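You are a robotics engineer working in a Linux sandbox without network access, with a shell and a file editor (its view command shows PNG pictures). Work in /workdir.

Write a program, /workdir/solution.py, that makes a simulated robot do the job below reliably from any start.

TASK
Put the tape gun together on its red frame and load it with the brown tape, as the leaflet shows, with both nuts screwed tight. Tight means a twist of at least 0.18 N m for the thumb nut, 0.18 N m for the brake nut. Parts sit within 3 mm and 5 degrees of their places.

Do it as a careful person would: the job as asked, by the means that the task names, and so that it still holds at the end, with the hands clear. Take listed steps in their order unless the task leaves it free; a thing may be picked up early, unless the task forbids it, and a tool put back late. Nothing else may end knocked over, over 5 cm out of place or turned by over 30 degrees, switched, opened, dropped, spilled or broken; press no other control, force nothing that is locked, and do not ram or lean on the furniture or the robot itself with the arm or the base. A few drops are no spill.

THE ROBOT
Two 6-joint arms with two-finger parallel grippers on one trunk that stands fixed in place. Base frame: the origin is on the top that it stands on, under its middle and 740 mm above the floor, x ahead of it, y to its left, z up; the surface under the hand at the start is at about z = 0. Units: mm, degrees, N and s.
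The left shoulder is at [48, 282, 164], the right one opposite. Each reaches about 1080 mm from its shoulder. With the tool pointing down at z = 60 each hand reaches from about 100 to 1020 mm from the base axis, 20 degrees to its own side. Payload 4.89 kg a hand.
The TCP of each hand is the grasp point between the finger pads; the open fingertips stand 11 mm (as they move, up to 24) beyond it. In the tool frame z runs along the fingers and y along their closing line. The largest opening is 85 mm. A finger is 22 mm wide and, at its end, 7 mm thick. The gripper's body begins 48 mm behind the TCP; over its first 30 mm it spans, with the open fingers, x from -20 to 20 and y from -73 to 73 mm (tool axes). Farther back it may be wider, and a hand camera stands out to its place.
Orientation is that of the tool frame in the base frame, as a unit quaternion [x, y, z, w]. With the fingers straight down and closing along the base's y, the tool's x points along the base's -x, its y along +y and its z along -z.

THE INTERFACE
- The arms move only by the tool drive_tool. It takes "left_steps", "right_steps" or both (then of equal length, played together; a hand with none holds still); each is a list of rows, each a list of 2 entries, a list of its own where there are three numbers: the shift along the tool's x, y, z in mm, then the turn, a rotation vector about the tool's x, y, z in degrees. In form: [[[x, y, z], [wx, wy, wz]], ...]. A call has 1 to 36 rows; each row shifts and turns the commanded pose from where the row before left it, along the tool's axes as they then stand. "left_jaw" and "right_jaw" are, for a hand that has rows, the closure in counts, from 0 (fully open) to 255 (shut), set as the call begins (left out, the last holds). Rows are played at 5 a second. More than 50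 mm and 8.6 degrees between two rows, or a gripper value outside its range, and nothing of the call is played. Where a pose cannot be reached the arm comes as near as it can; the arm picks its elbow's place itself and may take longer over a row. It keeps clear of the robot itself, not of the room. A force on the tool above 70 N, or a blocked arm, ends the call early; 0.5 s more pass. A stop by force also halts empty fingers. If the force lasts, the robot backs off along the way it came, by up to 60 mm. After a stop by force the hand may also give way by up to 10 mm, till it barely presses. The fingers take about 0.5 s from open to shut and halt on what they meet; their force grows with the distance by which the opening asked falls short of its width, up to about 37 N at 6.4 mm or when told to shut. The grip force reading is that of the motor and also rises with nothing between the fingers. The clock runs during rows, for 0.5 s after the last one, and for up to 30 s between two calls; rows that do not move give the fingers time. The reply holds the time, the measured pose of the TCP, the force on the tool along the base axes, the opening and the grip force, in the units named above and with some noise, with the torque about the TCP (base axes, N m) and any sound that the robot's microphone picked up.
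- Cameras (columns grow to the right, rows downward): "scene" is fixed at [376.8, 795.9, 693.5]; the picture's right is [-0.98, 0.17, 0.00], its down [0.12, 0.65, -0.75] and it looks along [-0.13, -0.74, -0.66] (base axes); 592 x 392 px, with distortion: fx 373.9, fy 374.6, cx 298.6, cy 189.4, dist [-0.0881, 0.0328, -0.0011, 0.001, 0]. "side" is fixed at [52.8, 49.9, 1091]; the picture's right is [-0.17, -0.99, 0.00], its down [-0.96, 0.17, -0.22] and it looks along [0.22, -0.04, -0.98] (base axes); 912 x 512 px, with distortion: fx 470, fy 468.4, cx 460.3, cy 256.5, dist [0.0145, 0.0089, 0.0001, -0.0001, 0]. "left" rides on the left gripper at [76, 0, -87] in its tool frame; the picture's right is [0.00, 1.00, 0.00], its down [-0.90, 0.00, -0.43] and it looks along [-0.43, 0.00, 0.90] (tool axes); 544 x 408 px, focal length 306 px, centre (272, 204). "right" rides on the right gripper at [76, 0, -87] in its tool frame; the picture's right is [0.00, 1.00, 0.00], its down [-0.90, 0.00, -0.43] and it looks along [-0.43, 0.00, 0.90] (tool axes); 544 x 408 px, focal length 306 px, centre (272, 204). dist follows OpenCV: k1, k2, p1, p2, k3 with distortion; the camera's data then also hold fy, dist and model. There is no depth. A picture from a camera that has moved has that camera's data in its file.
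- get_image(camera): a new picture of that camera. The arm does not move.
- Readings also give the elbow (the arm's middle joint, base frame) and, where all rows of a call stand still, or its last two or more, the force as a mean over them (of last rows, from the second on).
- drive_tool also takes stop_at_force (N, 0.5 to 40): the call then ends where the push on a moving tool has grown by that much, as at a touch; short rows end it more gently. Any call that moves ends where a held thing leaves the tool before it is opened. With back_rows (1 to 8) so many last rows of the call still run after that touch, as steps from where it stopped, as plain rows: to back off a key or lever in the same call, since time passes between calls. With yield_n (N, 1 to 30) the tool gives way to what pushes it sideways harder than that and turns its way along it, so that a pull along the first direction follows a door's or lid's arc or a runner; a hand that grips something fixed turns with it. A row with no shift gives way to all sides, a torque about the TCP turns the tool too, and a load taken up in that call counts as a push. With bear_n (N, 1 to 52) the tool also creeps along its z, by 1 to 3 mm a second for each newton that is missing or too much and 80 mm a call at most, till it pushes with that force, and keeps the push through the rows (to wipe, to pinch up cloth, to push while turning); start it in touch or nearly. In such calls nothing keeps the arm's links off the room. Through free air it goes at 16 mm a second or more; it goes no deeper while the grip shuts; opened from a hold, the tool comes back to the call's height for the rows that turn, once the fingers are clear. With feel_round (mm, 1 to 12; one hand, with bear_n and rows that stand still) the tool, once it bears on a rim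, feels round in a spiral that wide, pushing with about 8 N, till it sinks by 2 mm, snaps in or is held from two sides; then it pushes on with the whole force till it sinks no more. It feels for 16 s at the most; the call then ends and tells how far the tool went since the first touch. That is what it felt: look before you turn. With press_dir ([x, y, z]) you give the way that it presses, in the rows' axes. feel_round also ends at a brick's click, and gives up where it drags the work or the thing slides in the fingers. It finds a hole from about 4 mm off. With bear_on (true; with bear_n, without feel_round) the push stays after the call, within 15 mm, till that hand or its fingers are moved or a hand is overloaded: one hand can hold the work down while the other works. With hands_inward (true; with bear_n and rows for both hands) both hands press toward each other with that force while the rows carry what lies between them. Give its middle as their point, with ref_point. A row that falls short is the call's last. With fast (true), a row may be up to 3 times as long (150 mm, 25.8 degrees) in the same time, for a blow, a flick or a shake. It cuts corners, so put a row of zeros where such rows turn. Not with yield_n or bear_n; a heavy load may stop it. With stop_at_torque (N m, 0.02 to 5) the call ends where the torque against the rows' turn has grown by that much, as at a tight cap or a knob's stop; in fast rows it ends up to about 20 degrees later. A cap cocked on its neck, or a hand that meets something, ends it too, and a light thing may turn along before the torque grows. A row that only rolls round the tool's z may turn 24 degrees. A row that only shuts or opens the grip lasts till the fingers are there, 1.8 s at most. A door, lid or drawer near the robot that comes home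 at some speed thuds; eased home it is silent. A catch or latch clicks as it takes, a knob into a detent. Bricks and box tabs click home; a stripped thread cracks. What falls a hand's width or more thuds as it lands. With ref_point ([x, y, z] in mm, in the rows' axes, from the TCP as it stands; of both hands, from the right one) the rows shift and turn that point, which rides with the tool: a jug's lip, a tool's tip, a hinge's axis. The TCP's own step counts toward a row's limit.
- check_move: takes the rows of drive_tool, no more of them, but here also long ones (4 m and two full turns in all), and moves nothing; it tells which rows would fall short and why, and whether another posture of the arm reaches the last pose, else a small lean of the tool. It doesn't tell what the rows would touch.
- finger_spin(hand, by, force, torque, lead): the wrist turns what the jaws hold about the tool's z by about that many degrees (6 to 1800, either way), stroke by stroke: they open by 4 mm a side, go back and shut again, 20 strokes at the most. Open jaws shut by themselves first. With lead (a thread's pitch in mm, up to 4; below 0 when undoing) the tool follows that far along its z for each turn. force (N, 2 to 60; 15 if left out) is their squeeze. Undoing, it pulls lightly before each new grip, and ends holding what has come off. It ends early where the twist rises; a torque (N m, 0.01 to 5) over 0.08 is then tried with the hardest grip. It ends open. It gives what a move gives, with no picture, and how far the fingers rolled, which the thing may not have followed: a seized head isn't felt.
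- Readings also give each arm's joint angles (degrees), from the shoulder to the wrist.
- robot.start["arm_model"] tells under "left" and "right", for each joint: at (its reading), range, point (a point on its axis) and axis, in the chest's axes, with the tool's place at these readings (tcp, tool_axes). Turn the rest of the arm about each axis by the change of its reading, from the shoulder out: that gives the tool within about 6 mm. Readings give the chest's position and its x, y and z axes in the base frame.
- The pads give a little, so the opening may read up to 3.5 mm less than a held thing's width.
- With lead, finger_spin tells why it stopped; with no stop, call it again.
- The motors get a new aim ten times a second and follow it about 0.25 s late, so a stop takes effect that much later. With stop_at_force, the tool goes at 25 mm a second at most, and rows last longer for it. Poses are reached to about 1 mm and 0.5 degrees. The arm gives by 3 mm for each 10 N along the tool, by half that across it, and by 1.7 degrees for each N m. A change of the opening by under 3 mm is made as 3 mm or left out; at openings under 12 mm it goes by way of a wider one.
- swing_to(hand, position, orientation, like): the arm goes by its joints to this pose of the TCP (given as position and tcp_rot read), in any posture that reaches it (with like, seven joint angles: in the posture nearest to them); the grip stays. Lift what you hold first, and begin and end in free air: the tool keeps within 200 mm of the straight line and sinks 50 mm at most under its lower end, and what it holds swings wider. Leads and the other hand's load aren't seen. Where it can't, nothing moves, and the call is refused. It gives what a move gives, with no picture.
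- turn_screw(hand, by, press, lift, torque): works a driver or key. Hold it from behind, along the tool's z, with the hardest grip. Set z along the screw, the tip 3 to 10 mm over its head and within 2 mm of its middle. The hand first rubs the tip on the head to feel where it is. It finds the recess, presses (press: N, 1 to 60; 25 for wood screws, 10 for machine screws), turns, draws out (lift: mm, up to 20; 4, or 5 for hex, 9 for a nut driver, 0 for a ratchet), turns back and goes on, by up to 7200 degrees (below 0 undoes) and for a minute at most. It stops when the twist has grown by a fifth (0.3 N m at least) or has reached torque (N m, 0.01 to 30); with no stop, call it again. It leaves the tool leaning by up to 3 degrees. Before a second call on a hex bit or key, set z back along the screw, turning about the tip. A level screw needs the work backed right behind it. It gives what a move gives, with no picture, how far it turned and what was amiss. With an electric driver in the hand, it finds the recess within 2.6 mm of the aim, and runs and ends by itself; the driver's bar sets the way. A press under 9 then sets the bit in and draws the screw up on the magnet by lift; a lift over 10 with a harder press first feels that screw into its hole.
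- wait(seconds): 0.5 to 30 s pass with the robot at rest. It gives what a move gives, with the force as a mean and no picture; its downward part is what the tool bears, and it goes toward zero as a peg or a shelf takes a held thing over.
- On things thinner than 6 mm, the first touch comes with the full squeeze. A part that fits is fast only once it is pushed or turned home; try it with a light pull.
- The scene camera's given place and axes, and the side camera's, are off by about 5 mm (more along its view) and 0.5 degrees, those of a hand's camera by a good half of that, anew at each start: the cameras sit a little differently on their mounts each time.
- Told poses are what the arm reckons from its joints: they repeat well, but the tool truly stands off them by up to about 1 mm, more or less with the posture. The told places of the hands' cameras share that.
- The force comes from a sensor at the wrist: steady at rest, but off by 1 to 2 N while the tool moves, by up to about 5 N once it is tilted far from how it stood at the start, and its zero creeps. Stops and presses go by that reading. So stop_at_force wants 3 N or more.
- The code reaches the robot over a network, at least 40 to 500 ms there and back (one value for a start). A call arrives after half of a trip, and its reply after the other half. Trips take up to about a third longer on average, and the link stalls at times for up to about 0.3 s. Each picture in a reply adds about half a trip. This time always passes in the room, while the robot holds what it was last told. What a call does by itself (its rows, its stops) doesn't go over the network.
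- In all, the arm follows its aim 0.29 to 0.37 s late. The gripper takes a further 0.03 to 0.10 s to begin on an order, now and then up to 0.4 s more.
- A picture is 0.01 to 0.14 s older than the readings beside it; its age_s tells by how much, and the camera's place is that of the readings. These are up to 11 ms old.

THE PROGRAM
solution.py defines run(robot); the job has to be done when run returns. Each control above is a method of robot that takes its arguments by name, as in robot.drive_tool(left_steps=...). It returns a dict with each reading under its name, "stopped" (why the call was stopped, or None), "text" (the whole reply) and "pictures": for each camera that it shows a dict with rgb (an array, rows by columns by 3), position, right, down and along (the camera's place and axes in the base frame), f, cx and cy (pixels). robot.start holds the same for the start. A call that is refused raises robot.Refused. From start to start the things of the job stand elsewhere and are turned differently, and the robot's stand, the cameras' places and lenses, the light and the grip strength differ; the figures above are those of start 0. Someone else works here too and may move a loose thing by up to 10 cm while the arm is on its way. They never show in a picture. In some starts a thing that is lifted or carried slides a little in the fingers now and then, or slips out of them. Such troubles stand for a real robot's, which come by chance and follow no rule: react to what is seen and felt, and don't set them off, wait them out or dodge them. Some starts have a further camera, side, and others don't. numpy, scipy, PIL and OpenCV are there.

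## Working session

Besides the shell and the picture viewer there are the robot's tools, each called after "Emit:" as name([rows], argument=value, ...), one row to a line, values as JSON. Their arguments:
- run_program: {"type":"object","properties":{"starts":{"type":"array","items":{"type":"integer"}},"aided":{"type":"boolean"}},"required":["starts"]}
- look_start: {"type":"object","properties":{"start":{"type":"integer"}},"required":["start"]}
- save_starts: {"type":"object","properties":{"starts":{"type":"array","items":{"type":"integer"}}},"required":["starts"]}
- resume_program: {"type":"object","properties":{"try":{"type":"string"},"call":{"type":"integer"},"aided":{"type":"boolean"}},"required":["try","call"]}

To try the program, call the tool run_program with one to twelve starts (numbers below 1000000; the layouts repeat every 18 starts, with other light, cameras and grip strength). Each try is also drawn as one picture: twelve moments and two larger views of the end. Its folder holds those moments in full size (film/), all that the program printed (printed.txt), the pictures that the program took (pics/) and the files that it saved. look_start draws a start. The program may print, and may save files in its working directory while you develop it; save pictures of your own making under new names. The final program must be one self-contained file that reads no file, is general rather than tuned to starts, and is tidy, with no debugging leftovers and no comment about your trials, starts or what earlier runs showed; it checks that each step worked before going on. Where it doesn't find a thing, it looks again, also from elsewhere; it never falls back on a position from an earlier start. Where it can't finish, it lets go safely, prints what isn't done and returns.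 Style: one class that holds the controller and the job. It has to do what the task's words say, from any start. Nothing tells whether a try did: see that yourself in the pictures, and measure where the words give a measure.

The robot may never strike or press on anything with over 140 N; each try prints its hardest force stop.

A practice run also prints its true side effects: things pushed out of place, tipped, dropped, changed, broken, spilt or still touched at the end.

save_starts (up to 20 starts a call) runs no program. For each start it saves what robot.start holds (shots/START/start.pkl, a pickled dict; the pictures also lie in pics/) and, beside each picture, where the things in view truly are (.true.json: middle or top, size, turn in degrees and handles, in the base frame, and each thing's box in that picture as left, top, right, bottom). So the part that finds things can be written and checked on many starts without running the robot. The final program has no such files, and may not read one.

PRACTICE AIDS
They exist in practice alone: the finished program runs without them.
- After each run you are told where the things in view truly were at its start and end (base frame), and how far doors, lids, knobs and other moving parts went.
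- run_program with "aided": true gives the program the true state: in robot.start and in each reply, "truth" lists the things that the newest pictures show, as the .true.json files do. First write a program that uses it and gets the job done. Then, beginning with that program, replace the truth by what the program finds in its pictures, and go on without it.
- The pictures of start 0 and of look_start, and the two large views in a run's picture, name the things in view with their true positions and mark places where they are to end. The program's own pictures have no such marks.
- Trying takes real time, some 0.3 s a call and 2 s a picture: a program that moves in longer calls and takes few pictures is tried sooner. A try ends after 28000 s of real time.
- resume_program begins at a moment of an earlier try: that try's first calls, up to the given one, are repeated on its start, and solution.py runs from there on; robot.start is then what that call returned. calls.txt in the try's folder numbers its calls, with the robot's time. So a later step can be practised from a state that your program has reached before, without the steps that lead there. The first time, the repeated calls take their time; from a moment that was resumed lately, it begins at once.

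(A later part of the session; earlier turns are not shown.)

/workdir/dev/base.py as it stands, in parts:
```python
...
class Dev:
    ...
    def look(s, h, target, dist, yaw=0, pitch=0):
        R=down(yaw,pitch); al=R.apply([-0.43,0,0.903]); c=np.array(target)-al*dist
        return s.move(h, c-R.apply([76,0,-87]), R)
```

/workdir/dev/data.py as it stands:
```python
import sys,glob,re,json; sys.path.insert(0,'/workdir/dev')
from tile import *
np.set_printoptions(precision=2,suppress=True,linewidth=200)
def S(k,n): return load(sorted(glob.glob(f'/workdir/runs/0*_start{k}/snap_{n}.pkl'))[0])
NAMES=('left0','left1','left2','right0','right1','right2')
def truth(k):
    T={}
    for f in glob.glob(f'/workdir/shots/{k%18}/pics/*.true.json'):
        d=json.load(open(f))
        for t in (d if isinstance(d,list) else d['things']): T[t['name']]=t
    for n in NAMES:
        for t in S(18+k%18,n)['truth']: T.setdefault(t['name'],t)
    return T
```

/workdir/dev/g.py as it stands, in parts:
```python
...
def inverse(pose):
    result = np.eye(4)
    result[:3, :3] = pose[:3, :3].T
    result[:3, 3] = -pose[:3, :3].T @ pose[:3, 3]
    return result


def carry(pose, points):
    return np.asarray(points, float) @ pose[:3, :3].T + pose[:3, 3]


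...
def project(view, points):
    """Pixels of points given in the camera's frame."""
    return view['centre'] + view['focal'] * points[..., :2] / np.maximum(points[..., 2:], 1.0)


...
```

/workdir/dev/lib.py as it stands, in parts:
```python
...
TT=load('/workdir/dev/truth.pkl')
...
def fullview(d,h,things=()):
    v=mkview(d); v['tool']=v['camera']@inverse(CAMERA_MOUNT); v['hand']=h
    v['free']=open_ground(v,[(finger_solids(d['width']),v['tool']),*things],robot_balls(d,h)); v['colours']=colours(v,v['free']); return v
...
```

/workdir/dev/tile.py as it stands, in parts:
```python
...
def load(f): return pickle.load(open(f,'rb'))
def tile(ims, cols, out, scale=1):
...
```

View /workdir/pics/c.png

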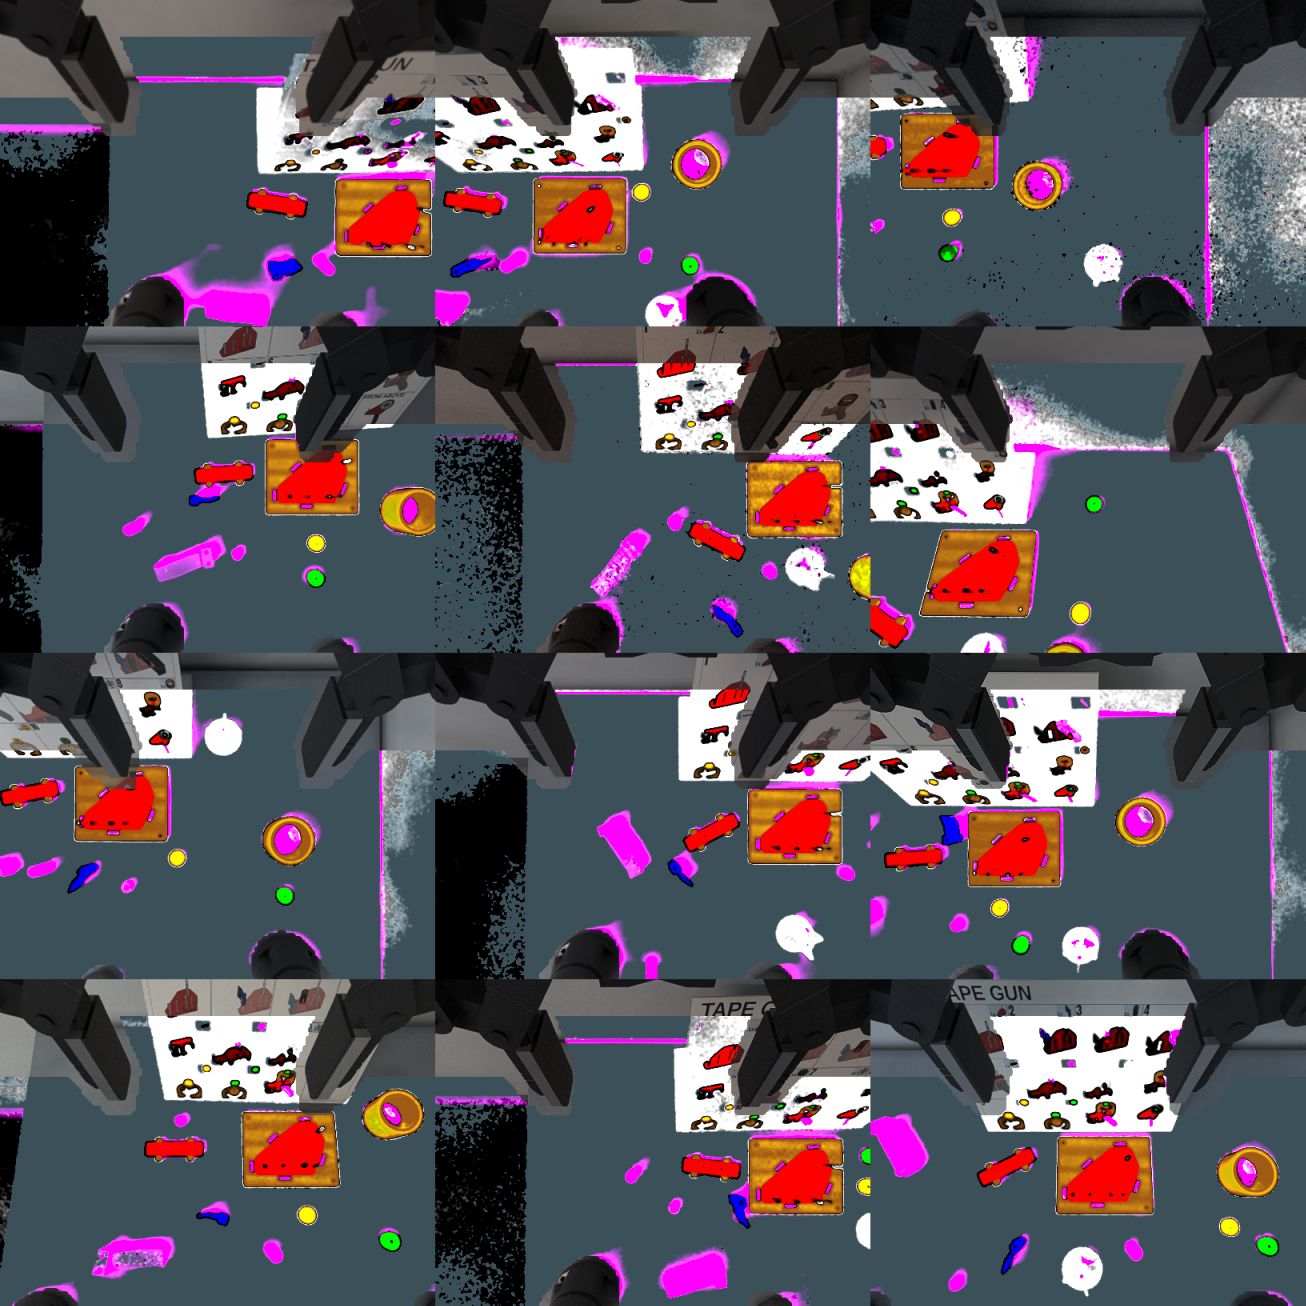

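```bash
cd /workdir; cat dev/x.py dev/tile.py dev/e6.py dev/e7.py; cat /tmp/v.py; ls runs; ls runs/008_start0 | head -80
```

```text
import pickle
STILL=[[0,0,0],[0,0,0]]
def counts(w): return int(round(np.interp(w,[0,10.5,21.3,28.1,31.3,42.4,64.5,85.3],[255,224,192,170,160,128,64,0])))
class X:
    def __init__(s,robot):
        s.r=robot; s.last=robot.start; s.base={h:np.array([60.,420.*SIDE[h]]) for h in SIDE}
        s.aim={h:s.pose(h) for h in SIDE}
        np.set_printoptions(precision=2,suppress=True,linewidth=170)
    def pose(s,h):
        T=np.eye(4); T[:3,:3]=Rotation.from_quat(s.last[h+'_tcp_rot']).as_matrix(); T[:3,3]=s.last[h+'_position']; return T
    def rows(s,a,poses):
        out=[]
        for p in poses:
            d=inverse(a)@p; out.append([d[:3,3].tolist(),turn_of(d).tolist()]); a=p
        return out
    def line(s,h,a,b,k=1):
        n=int(np.ceil(max(np.hypot(np.radians(b[0]-a[0])*(max(a[1],b[1])+60),np.linalg.norm((b-a)[1:3]))/42,(abs(b[0]-a[0]+b[3]-a[3])+abs(b[4]-a[4]))/7.5,abs(b[0]-a[0])/7.5,1)/k))
        return tool_poses(s.base[h],SIDE[h],a+np.linspace(0,1,n+1)[1:,None]*(b-a))
    def go(s,h,st,**k):
        P=s.line(h,stance_of(s.base[h],SIDE[h],s.aim[h]),np.array(st,float)); rows=s.rows(s.aim[h],P)+[STILL]
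        while rows:
            s.last=s.r.drive_tool(**{h+'_steps':rows[:36]},**k); rows=rows[36:]
        s.aim[h]=P[-1]; s.show(h,'go')
    def show(s,h,t):
        r=s.last; print(f"{t:8s}",h,r[h+'_position'],'err',s.pose(h)[:3,3]-s.aim[h][:3,3],turn_of(s.pose(h)@inverse(s.aim[h])),'F',r[h+'_force'],'T',r[h+'_wrist_torque'],'w',r[h+'_grip_width'],r[h+'_finger_force'],'t',r['time'],r['stopped'])
        extra=[l for l in r['text'].split('\n') if not l.startswith(('left_','right_','time','chest'))]
        if extra: print('      ',extra)
    def to(s,h,x,y,z,yaw,pitch=0,**k):
        s.go(h,stance_of(s.base[h],SIDE[h],upright(x,y,z,yaw)@POINTING_DOWN@rigid(turn=(0,pitch,0))),**k)
    def dz(s,h,d,step=20,still=1,**k):
        n=int(np.ceil(abs(d)/step)); s.last=s.r.drive_tool(**{h+'_steps':[[[0,0,-d/n],[0,0,0]]]*n+[STILL]*still},**k)
        s.aim[h]=s.aim[h]@rigid((0,0,-d)); s.show(h,'dz')
        if s.last['stopped']: s.aim[h]=s.pose(h)
    def jaw(s,h,w,n=4):
        s.last=s.r.drive_tool(**{h+'_steps':[STILL]*n,h+'_jaw':counts(w)}); s.show(h,'jaw')
    def snap(s,cam,name):
        q=s.r.get_image(camera=cam); p=q['pictures'][cam]; r=s.last
        d=dict(p); d['pose']={h:(r[h+'_position'], r[h+'_tcp_rot']) for h in ('left','right')}; d['truth']=q.get('truth'); d['width']=r.get(cam+'_grip_width')
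        pickle.dump(d, open(f'snap_{name}.pkl','wb')); return d
import pickle, numpy as np, cv2, sys
def load(f): return pickle.load(open(f,'rb'))
def tile(ims, cols, out, scale=1):
    h=max(i.shape[0] for i in ims); w=max(i.shape[1] for i in ims)
    rows=(len(ims)+cols-1)//cols
    T=np.zeros((rows*h,cols*w,3),np.uint8)
    for k,i in enumerate(ims):
        if i.ndim==2: i=np.dstack([i]*3)
        T[k//cols*h:k//cols*h+i.shape[0], k%cols*w:k%cols*w+i.shape[1]]=i
    if scale!=1: T=cv2.resize(T,None,fx=scale,fy=scale,interpolation=cv2.INTER_CUBIC)
    cv2.imwrite(out,T[...,::-1])
def proj(d,P):
    q=(np.asarray(P,float)-d['position'])@np.array([d['right'],d['down'],d['along']]).T
    return np.stack([d['cx']+d['f']*q[...,0]/q[...,2]-.5, d['cy']+d['f']*q[...,1]/q[...,2]-.5],-1)
def rect(d,c,yaw,z,half,ppm=6,grid=10,gam=.6):
    """top view in a part's frame: u to the right, v up"""
    hu,hv=half
    u,v=np.meshgrid(np.arange(-hu*ppm,hu*ppm+1)/ppm,-np.arange(-hv*ppm,hv*ppm+1)/ppm)
    a=np.radians(yaw); P=np.stack([c[0]+u*np.cos(a)-v*np.sin(a),c[1]+u*np.sin(a)+v*np.cos(a),u*0+z],-1)
    m=proj(d,P).astype(np.float32)
    im=cv2.remap(d['rgb'],m[...,0],m[...,1],cv2.INTER_CUBIC); im=(255*(im/255.)**gam).astype(np.uint8)
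    o=im.copy()
    for k in range(-(hu//grid)*grid,hu+1,grid):
        cv2.line(o,((k+hu)*ppm,0),((k+hu)*ppm,9999),(0,255,255),1); cv2.putText(im,str(k),((k+hu)*ppm+2,12),0,.4,(255,255,0));cv2.putText(o,str(k),((k+hu)*ppm+2,12),0,.4,(255,255,0))
    for k in range(-(hv//grid)*grid,hv+1,grid):
        cv2.line(o,(0,(hv-k)*ppm),(9999,(hv-k)*ppm),(0,255,255),1); cv2.putText(im,str(k),(2,(hv-k)*ppm-2),0,.4,(255,255,0));cv2.putText(o,str(k),(2,(hv-k)*ppm-2),0,.4,(255,255,0))
    return cv2.addWeighted(im,.75,o,.25,0)
def run(robot):
    x=X(robot)
    T={t['name']:t for t in robot.start['truth']}
    F=upright(381-43.3,2-9,0,-90)
    # name, origin offset, target uv z, grasp xy, closing dir (deg in part), tip z, width, open, hand
    J=[('wiper flap',(1,-21.8),(-73,0,16),(0,0),0,26,16,'left',66),
       ('pressure roller',(0,0),(-40,0,16),(0,0),90,26,28,'left',76),
       ('pistol grip',(-20.5,54),(0,0,24),(19.5,-42),13.3,12,35,'left',86),
       ('cheek bar',(23.5,0),(0,0,68),(-22,0),90,-5,28,'left',86),
       ('thumb nut',(0,0),(0,0,72),(0,0),90,6,28,'right',86),
       ('tape hub',(0,0),(35,70,16),(0,0),45,28,28,'left',92),
       ('parcel tape',(0,0),(35,70,19),(0,0),45,26,12,'right',68),
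       ('brake disc',(0,0),(35,70,68),(0,0),90,1.5,32,'right',92),
       ('brake nut',(0,0),(35,70,78),(0,0),90,3,36,'right',92)]
    x.go('right',[0,330,450,0,0]); x.go('left',[0,330,450,0,0]); cur=None
    for name,off,tg,g,cd,tz,w,h,top in J:
        print('=====',name); t=T[name]; nm=name.split()[0]+name.split()[1][0]
        if cur and cur!=h: x.go(cur,[0,330,450,0,0])
        cur=h
        P=upright(*t['centre'][:2],t['foot_top_z'][0],t['yaw'])@upright(*off)
        goal=F@upright(*tg)
        if name in('pressure roller','thumb nut','brake disc','brake nut','parcel tape'): P=upright(*P[:3,3],-90)
        if name=='tape hub': P=upright(*P[:3,3],t['yaw']-90)
        if name=='parcel tape': g=(42.6*np.cos(np.radians(-45)),42.6*np.sin(np.radians(-45))); cd=-45
        G=upright(*g,tz+24,cd-90)
        if abs(yaw_of(goal@G))>100: G=G@upright(0,0,0,180)
        A=P@G; B=goal@G
        x.to(h,*A[:2,3],190,yaw_of(A),**{h+'_jaw':counts(w+22)}); x.snap(h,nm+'_hover')
        x.dz(h,A[2,3]+30-190); x.dz(h,-30,5,stop_at_force=8)
        x.jaw(h,0,6); x.snap(h,nm+'_grasp'); x.dz(h,20,10); x.dz(h,170-A[2,3]); x.snap(h,nm+'_lift')
        x.to(h,*B[:2,3],190,yaw_of(B))
        up=top+6-tg[2]
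        x.dz(h,B[2,3]+up-190,still=2); x.snap(h,nm+'_over')
        x.dz(h,-up-3,3,stop_at_force=8); print('   above seat',x.pose(h)[2,3]-B[2,3]); x.snap(h,nm+'_in')
        if 'nut' in name:
            for k in range(3):
                x.last=robot.finger_spin(hand=h,by=1800,force=15,torque=.25,lead=1.0 if 'thumb' in name else 1.25); x.aim[h]=x.pose(h); x.show(h,'spin'); print('   above seat',x.pose(h)[2,3]-B[2,3]); x.snap(h,nm+f'_spin{k}')
        else: x.jaw(h,w+10)
        x.dz(h,190-x.aim[h][2,3]); x.snap(h,nm+'_after')
    x.go(cur,[0,330,450,0,0])
def run(robot):
    x=X(robot)
    x.go('right',[0,330,450,0,0]); x.go('left',[0,330,450,0,0])
    for h in SIDE:
        s=SIDE[h]
        for k,(X_,Y,Z,yaw,p) in enumerate([(390,270,450,0,0),(430,270,450,0,25),(400,60,450,0,15)]):
            x.to(h,X_,s*Y,Z,yaw,p); x.last=robot.wait(seconds=.5); x.snap(h,f'{h}{k}')
        x.go(h,[0,330,450,0,0])
import sys; sys.path.insert(0,'/workdir/dev')
from tile import *
run=sys.argv[1]; names=sys.argv[4:]
ims=[(255*(load(f'{run}/snap_{n}.pkl')['rgb']/255.)**.65).astype(np.uint8)[::-1,::-1].copy() for n in names]
for i,n in zip(ims,names): cv2.putText(i,n,(5,400),0,.6,(255,255,0),1)
tile(ims,int(sys.argv[2]),sys.argv[3])
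002_start0
003_start0
004_start0
005_start0
006_start0
007_start0
008_start0
009_start18
009_start19
009_start20
009_start21
009_start22
009_start23
009_start24
009_start25
009_start26
010_start27
010_start28
010_start29
010_start30
010_start31
010_start32
010_start33
010_start34
010_start35
calls.txt
film
film.png
pics
printed.txt
snap_braked_after.pkl
snap_braked_grasp.pkl
snap_braked_hover.pkl
snap_braked_in.pkl
snap_braked_lift.pkl
snap_braked_over.pkl
snap_braken_after.pkl
snap_braken_grasp.pkl
snap_braken_hover.pkl
snap_braken_in.pkl
snap_braken_lift.pkl
snap_braken_over.pkl
snap_braken_spin0.pkl
snap_braken_spin1.pkl
snap_braken_spin2.pkl
snap_cheekb_after.pkl
snap_cheekb_grasp.pkl
snap_cheekb_hover.pkl
snap_cheekb_in.pkl
snap_cheekb_lift.pkl
snap_cheekb_over.pkl
snap_parcelt_after.pkl
snap_parcelt_grasp.pkl
snap_parcelt_hover.pkl
snap_parcelt_in.pkl
snap_parcelt_lift.pkl
snap_parcelt_over.pkl
snap_pistolg_after.pkl
snap_pistolg_grasp.pkl
snap_pistolg_hover.pkl
snap_pistolg_in.pkl
snap_pistolg_lift.pkl
snap_pistolg_over.pkl
snap_pressurer_after.pkl
snap_pressurer_grasp.pkl
snap_pressurer_hover.pkl
snap_pressurer_in.pkl
snap_pressurer_lift.pkl
snap_pressurer_over.pkl
snap_tapeh_after.pkl
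snap_tapeh_grasp.pkl
snap_tapeh_hover.pkl
snap_tapeh_in.pkl
snap_tapeh_lift.pkl
snap_tapeh_over.pkl
snap_thumbn_after.pkl
snap_thumbn_grasp.pkl
snap_thumbn_hover.pkl
snap_thumbn_in.pkl
snap_thumbn_lift.pkl
snap_thumbn_over.pkl
snap_thumbn_spin0.pkl
snap_thumbn_spin1.pkl
snap_thumbn_spin2.pkl
snap_wiperf_after.pkl
snap_wiperf_grasp.pkl
snap_wiperf_hover.pkl
snap_wiperf_in.pkl
snap_wiperf_lift.pkl
snap_wiperf_over.pkl
solution.py
```

```bash
cd /workdir; cat dev/m_parts.py; python3 -c "
import sys; sys.path.insert(0,'dev')
from lib import *
print(type(TT), list(TT)[:3] if isinstance(TT,dict) else len(TT))
for n,t in TT[0].items(): print(n,{k:v for k,v in t.items() if k not in ('box',)})
d=S(18,'left0'); print({k:(type(v)) for k,v in d.items()})
"
```

```text
from m_frame import *
MC={'left':MOUNT@rigid([-2.08,1.31,3.68],[.07,-.36,-.1]),'right':MOUNT@rigid([-.28,-.25,-3.51],[-.06,-.1,-.2])}
def views(n,ks,h):
    V=[mkview(load(f'/workdir/runs/004_start0/snap_{n}_{k}.pkl'),h) for k in ks]
    for v in V: v['image']=cv2.GaussianBlur(v['rgb'].astype(np.float32),(0,0),0.6)/50
    return V
def fit(V,pose,G,fn,fixed=()):
    keys=[k for k in G if k not in fixed]; n=len(V)
    def mk(keys):
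        def build(x,ref):
            g=dict(G); g.update(zip(keys,x[3+3*n:])); sh=model(*fn(g),counts=ref[0][1]['counts'] if ref else None,spacing=1.5)
            F=upright(pose[0]+x[0],pose[1]+x[1],0,pose[2]+x[2])
            return [(v,sh,inverse(rigid(x[3+3*k:6+3*k])@v['tool']@MC[v['hand']])@F,[(OPEN,inverse(MC[v['hand']]))]) for k,v in enumerate(V)]
        return build
    sg=[2,2,2]+[.3]*(3*n)
    x,s,it,ob=solve(np.zeros(3+3*n),sg,mk([]),(5,4,3,2))
    x,s,it,ob=solve(np.r_[x,[G[k] for k in keys]],sg+[2]*len(keys),mk(keys),(3,3,2,2,1.5,1.5))
    print(x[:3],{k:(round(float(a),2),round(float(b),2)) for k,a,b in zip(keys,x[3+3*n:],s[3+3*n:])})
    return draw(it,ob,size=440,pad=8)
def at(c,off,yaw): return (*carry(upright(*c,0,yaw),[*off,0])[:2],yaw)
def flap(g):
    s,t=g['s'],g['t']
    return [prism(box(-s,s,-s,s),0,g['h']),mark(box(-g['i'],g['i'],-g['i'],g['i']),g['h']),
      prism(box(-t,t,s,g['k']),g['lo'],g['hi'],use='tb'),prism([(-t,g['k']),(t,g['k']),(g['ex'],g['ey']),(g['fx'],g['fy'])],g['lo'],g['hi'])]
def star(r,d,n=12):
    a=np.arange(n)*2*np.pi/n; return np.c_[np.cos(a),np.sin(a)]*r
def grip(g):
    H=[(g['ax'],-12),(g['bx'],g['by']),(g['cx'],g['cy']),(g['dx'],g['dy']),(g['ex'],g['ey']),(g['fx'],-12)]
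    return [prism(box(g['x0'],g['x1'],-g['w'],g['w']),0,g['h']),mark(circle(g['r'],0,0,16),g['h']),mark(circle(g['r'],24,0,16),g['h']),
       prism(H,g['lo'],g['hi'],use='t')]
def hub(g):
    t,r,c=g['t'],g['r'],g['c'];p=[prism(circle(g['R'],corners=48),0,g['f'],use='t'),prism(circle(g['b']),g['f'],g['h'],use='ts'),mark(circle(g['i'],corners=24),g['h'])]
    for a,b in ((box(-r,r,-t,t),box(-r+c,r-c,-t,t)),(box(-t,t,-r,r),box(-t,t,-r+c,r-c))):
        p+=[prism(a,g['f'],g['hr']-g['cz'],use='s'),prism(a,g['hr']-g['cz'],g['hr'],b,use='ts')]
    return p
if __name__=='__main__':
  D=[]
  print('flap');D+=fit(views('flap',(0,1,2,3),'left'),at((187,236),(1,-21.8),-56),dict(s=8.2,i=4.4,h=51,t=1.5,k=31,lo=2,hi=50,ex=-6.8,ey=52.5,fx=-9.7,fy=51.5),flap)
  print('roller');D+=fit(views('roller',range(4),'left'),(285,187,0),dict(r=14,h=51,i=4.5),lambda g:[prism(circle(g['r']),0,g['h'],use='ts'),mark(circle(g['i'],corners=24),g['h'])])
  print('grip');D+=fit(views('grip',range(4),'left'),at((438,417),(-20.5,54),-104),dict(x0=-11,x1=35,w=12,h=44,r=3.6,lo=6,hi=38,ax=-4,bx=14,by=-103,cx=16,cy=-120,dx=50,dy=-115,ex=44,ey=-70,fx=30),grip)
  print('hub');D+=fit(views('hub',range(4),'left'),(207,96,-15),dict(R=42,f=3,b=11.5,h=52,i=6,t=1.8,r=38,c=3,cz=5,hr=51),hub)
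  tile(D,4,'/workdir/pics/a.png');D=[]
  print('bar');D+=fit(views('bar',range(4),'left'),at((416,241),(23,0),-71),dict(x0=-85,x1=38,w=14,h=16,r=3.5,a=-40,b=24),lambda g:[prism(box(g['x0'],g['x1'],-g['w'],g['w']),12,g['h'],use='t')]+[mark(circle(g['r'],u,0,16),g['h']) for u in (g['a'],0,g['b'])])
  print('tape');D+=fit(views('parceltape',range(3),'right'),(340,-230,0),dict(r=49,h=48,i=38,m=41),lambda g:[prism(circle(g['r'],corners=72),0,g['h'],use='ts'),mark(circle(g['i'],corners=72),g['h']),mark(circle(g['m'],corners=72),g['h'])])
  print('disc');D+=fit(views('brakedisc',range(2),'right'),(228,-349,0),dict(r=16,h=10,i=5.5),lambda g:[prism(circle(g['r']),0,g['h'],use='ts'),mark(circle(g['i'],corners=24),g['h'])])
  print('thumb');D+=fit(views('thumbnut',range(3),'right'),(225,-199,-59),dict(r=14,h=16,i=3.5),lambda g:[prism(star(g['r'],0),0,g['h'],use='ts'),mark(circle(g['i'],corners=24),g['h'])])
  print('brake');D+=fit(views('brakenut',range(3),'right'),(323,-376,48),dict(r=18,h=16,i=4.5),lambda g:[prism(star(g['r'],0),0,g['h'],use='ts'),mark(circle(g['i'],corners=24),g['h'])])
  tile(D,4,'/workdir/pics/b.png')
<class 'dict'> [0, 1, 2]
wiper flap {'name': 'wiper flap', 'centre': [187.0, 236.0, 26.0], 'size': [18.0, 60.0, 51.0], 'yaw': -56.0, 'tilt': 0, 'foot_top_z': [0.0, 51.0]}
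pressure roller {'name': 'pressure roller', 'centre': [285.0, 187.0, 26.0], 'size': [28.0, 28.0, 51.0], 'yaw': 101.0, 'tilt': 0, 'foot_top_z': [0.0, 51.0]}
pistol grip {'name': 'pistol grip', 'centre': [438.0, 417.0, 22.0], 'size': [62.0, 133.0, 44.0], 'yaw': -104.0, 'tilt': 0, 'foot_top_z': [0.0, 44.0]}
cheek bar {'name': 'cheek bar', 'centre': [416.0, 241.0, 14.0], 'size': [123.0, 28.0, 4.0], 'yaw': -71.0, 'tilt': 0, 'foot_top_z': [12.0, 16.0]}
tape hub {'name': 'tape hub', 'centre': [207.0, 96.0, 26.0], 'size': [84.0, 84.0, 52.0], 'yaw': -15.0, 'tilt': 0, 'foot_top_z': [0.0, 52.0]}
parcel tape {'name': 'parcel tape', 'centre': [340.0, -230.0, 24.0], 'size': [98.0, 98.0, 48.0], 'yaw': 1.0, 'tilt': 0, 'foot_top_z': [0.0, 48.0]}
brake disc {'name': 'brake disc', 'centre': [228.0, -349.0, 5.0], 'size': [32.0, 32.0, 10.0], 'yaw': -93.0, 'tilt': 0, 'foot_top_z': [0.0, 10.0]}
thumb nut {'name': 'thumb nut', 'centre': [225.0, -199.0, 8.0], 'size': [28.0, 28.0, 16.0], 'yaw': -59.0, 'tilt': 0, 'foot_top_z': [0.0, 16.0]}
brake nut {'name': 'brake nut', 'centre': [323.0, -376.0, 8.0], 'size': [36.0, 36.0, 16.0], 'yaw': 48.0, 'tilt': 0, 'foot_top_z': [0.0, 16.0]}
leaflet {'name': 'leaflet', 'centre': [578.0, 8.0, 133.0], 'size': [420.0, 193.0, 265.0], 'yaw': -89.0, 'tilt': 0, 'foot_top_z': [0.0, 265.0]}
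rib rest {'name': 'rib rest', 'centre': [416.0, 241.0, 6.0], 'size': [50.0, 82.0, 12.0], 'yaw': 19.0, 'tilt': 0, 'foot_top_z': [0.0, 12.0]}
tape gun frame {'name': 'tape gun frame', 'centre': [381.0, 2.0, 52.0], 'size': [155.0, 119.0, 80.0], 'yaw': -90.0, 'tilt': 0, 'foot_top_z': [12.0, 92.0]}
{'position': <class 'numpy.ndarray'>, 'right': <class 'numpy.ndarray'>, 'down': <class 'numpy.ndarray'>, 'along': <class 'numpy.ndarray'>, 'f': <class 'float'>, 'cx': <class 'float'>, 'cy': <class 'float'>, 'age_s': <class 'float'>, 'rgb': <class 'numpy.ndarray'>, 'pose': <class 'dict'>, 'truth': <class 'list'>, 'width': <class 'float'>}
```

View /workdir/runs/008_start0/film.png

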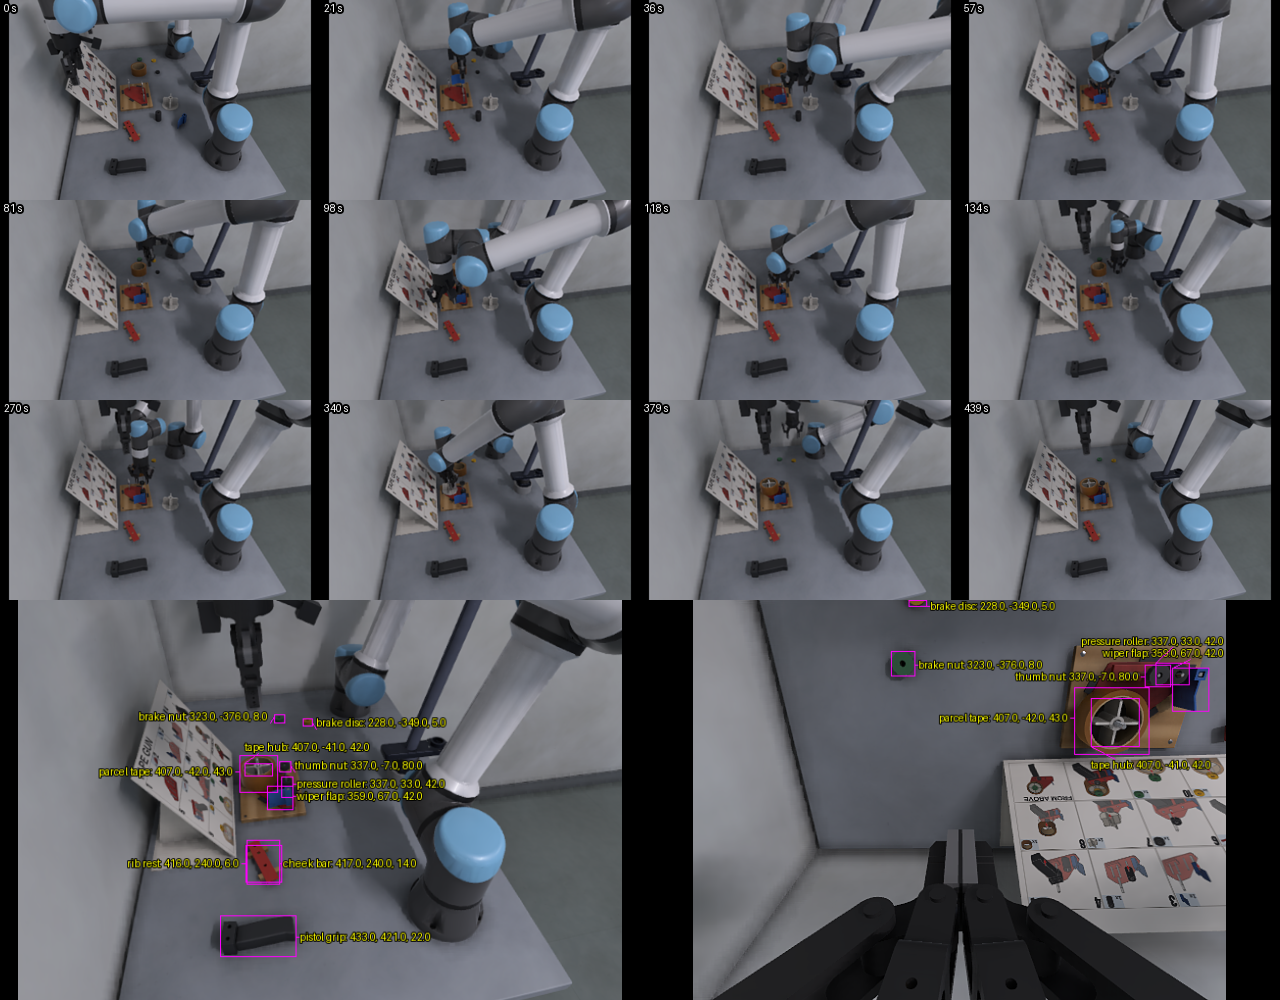

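```bash
cd /workdir; grep -n -A12 "pistol grip\|cheek bar" runs/008_start0/printed.txt | cut -c1-260 | head -50; ls pics
```

```text
53:===== pistol grip
54-go       left [449.5, 414.9, 190.1] err [-0.39 -0.17  0.1 ] [ 0.23 -0.   -0.1 ] F [0.3, -1.5, 0.1] T [0.22, 0.03, 0.0] w 56.4 0.0 t 65.8 None
55-       ["left joints allow a turn about the tool's z of: [150.0, -190.0]"]
56-dz       left [449.5, 415.1, 66.3] err [-0.39  0.03  0.3 ] [ 0.23 -0.   -0.22] F [-1.3, -0.8, 0.7] T [0.11, -0.17, 0.0] w 56.4 0.0 t 68.5 None
57-       ["left joints allow a turn about the tool's z of: [150.0, -190.0]"]
58-dz       left [449.4, 415.2, 36.0] err [-0.49  0.13  0.  ] [ 0.23 -0.   -0.22] F [-0.2, -0.6, 0.4] T [0.1, -0.02, 0.01] w 56.4 0.1 t 70.7 None
59-       ["left joints allow a turn about the tool's z of: [150.0, -190.0]"]
60-jaw      left [449.4, 415.1, 36.1] err [-0.49  0.03  0.1 ] [ 0.23 -0.12 -0.1 ] F [-0.4, -0.8, -0.5] T [0.1, -0.06, 0.0] w 38.9 37.2 t 73.0 None
61-       ["left joints allow a turn about the tool's z of: [150.0, -190.0]"]
62-dz       left [449.3, 415.1, 56.5] err [-0.59  0.03  0.5 ] [ 0.23 -0.12 -0.22] F [-0.4, -0.6, -1.3] T [0.08, -0.07, -0.01] w 38.9 36.6 t 74.6 None
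63-       ["left joints allow a turn about the tool's z of: [150.0, -190.0]"]
64-dz       left [449.4, 414.9, 179.0] err [ -0.49  -0.17 -11.  ] [ 0.    0.11 -0.22] F [-0.2, -0.8, 0.1] T [0.12, -0.02, -0.02] w 0.0 29.4 t 76.7 stopped in row 7 (left hand): the held thing left the tool; the commanded pose is now the measured one
65-       ["left joints allow a turn about the tool's z of: [150.0, -190.0]", 'heard: thud', 'stopped in row 7 (left hand): the held thing left the tool; the commanded pose is now the measured one']
--
77:===== cheek bar
78-go       left [416.2, 239.8, 189.6] err [-0.29  0.22 -0.4 ] [ 0.03 -0.16 -0.04] F [0.4, -1.1, -0.7] T [0.16, 0.06, 0.0] w 49.7 0.0 t 97.7 None
79-       ["left joints allow a turn about the tool's z of: [110.0, -230.0]"]
80-dz       left [416.5, 239.5, 60.6] err [ 0.01 -0.08 -0.4 ] [ 0.03 -0.16 -0.04] F [0.2, -1.0, 0.7] T [0.14, 0.04, 0.0] w 49.7 0.1 t 100.4 None
81-       ["left joints allow a turn about the tool's z of: [110.0, -230.0]"]
82-dz       left [416.7, 239.4, 30.6] err [ 0.21 -0.18 -0.4 ] [ 0.03 -0.16 -0.04] F [0.4, -0.5, 0.5] T [0.07, 0.05, 0.01] w 49.7 0.1 t 102.6 None
83-       ["left joints allow a turn about the tool's z of: [110.0, -230.0]"]
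84-jaw      left [416.7, 239.4, 30.7] err [ 0.21 -0.18 -0.3 ] [ 0.03 -0.16 -0.04] F [0.3, -0.7, 0.5] T [0.1, 0.04, 0.02] w 28.1 36.4 t 104.8 None
85-       ["left joints allow a turn about the tool's z of: [110.0, -230.0]"]
86-dz       left [416.8, 239.2, 50.9] err [ 0.31 -0.38 -0.1 ] [ 0.03 -0.16 -0.04] F [-0.2, -1.3, -1.8] T [0.17, -0.02, -0.01] w 28.1 37.1 t 106.5 None
87-       ["left joints allow a turn about the tool's z of: [110.0, -230.0]"]
88-dz       left [416.3, 239.3, 119.4] err [ -0.19  -0.28 -70.6 ] [ 0.12 -0.23 -0.04] F [-0.7, -0.5, 0.0] T [0.06, -0.1, -0.01] w 0.0 29.1 t 107.9 stopped in row 4 (left hand): the held thing left the tool; the commanded pose is now the measured one
89-       ["left joints allow a turn about the tool's z of: [110.0, -230.0]", 'stopped in row 4 (left hand): the held thing left the tool; the commanded pose is now the measured one']
a.png
b.png
c.png
d.png
```

```bash
cd /workdir; cat > /tmp/m.py <<'E'
import sys; sys.path.insert(0,'/workdir/dev')
from lib import *
import warnings; warnings.simplefilter('ignore')
for k in range(18):
    st=load(f'/workdir/shots/{k}/start.pkl'); print(k,np.round(st['pictures']['scene']['position']),TT[k]['tape gun frame']['centre'][:2],end=' | ')
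xs,ys=np.arange(-100,900,4.),np.arange(-900,900,4.)
G=np.stack(np.meshgrid(xs,ys,[0.],indexing='ij'),-1)[:,:,0]
out=[]
for k in (18,19,21,24,27,30,33,35):
    L=[]
    for n in NAMES:
        v=fullview(S(k,n),n[:-1])
        r,g,b=np.log(cv2.GaussianBlur(v['rgb'].astype(np.float32),(0,0),1.0)+4).transpose(2,0,1); look=np.dstack([(r+g+b)/3,r-g,b-g])
        look-=np.median(look[(v['colours']['table']>0)&v['free']],0); look[~v['free']]=np.nan
        loc=carry(inverse(v['camera']),G); px=project(v,loc).astype(np.float32)
        L.append(cv2.remap(look,px,None,cv2.INTER_NEAREST,borderValue=(np.nan,)*3))
    M=np.nanmedian(L,0)
    im=np.dstack([128+M[...,0]*200+M[...,1]*600,128+M[...,0]*200,128+M[...,0]*200+M[...,2]*600])
    out.append(np.nan_to_num(np.clip(im,0,255)).astype(np.uint8)[::-1,::-1])
tile(out,2,'/workdir/pics/a.png',1.3)
E
python3 /tmp/m.py
```

```text
0 [377. 796. 694.] [381.0, 2.0] | 1 [ 347.  694. 1331.] [431.0, -98.0] | 2 [416. 900. 656.] [431.0, 52.0] | 3 [201. 805. 777.] [431.0, -48.0] | 4 [-96.   3. 840.] [381.0, -98.0] | 5 [ 205.  -80. 1051.] [431.0, -48.0] | 6 [-102.   -4.  836.] [281.0, -98.0] | 7 [304. 791. 800.] [431.0, 2.0] | 8 [ -81. -114. 1143.] [431.0, -98.0] | 9 [401. 684. 638.] [331.0, -48.0] | 10 [547. 647. 686.] [431.0, -48.0] | 11 [ -30. -206. 1128.] [381.0, -48.0] | 12 [ 348. 1156.  894.] [431.0, 2.0] | 13 [-96.   8. 841.] [381.0, -48.0] | 14 [267. 816. 651.] [431.0, 2.0] | 15 [ 25. 787. 725.] [431.0, -48.0] | 16 [256. 754. 639.] [331.0, -98.0] | 17 [   0.    3. 1106.] [431.0, -98.0] | 
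```

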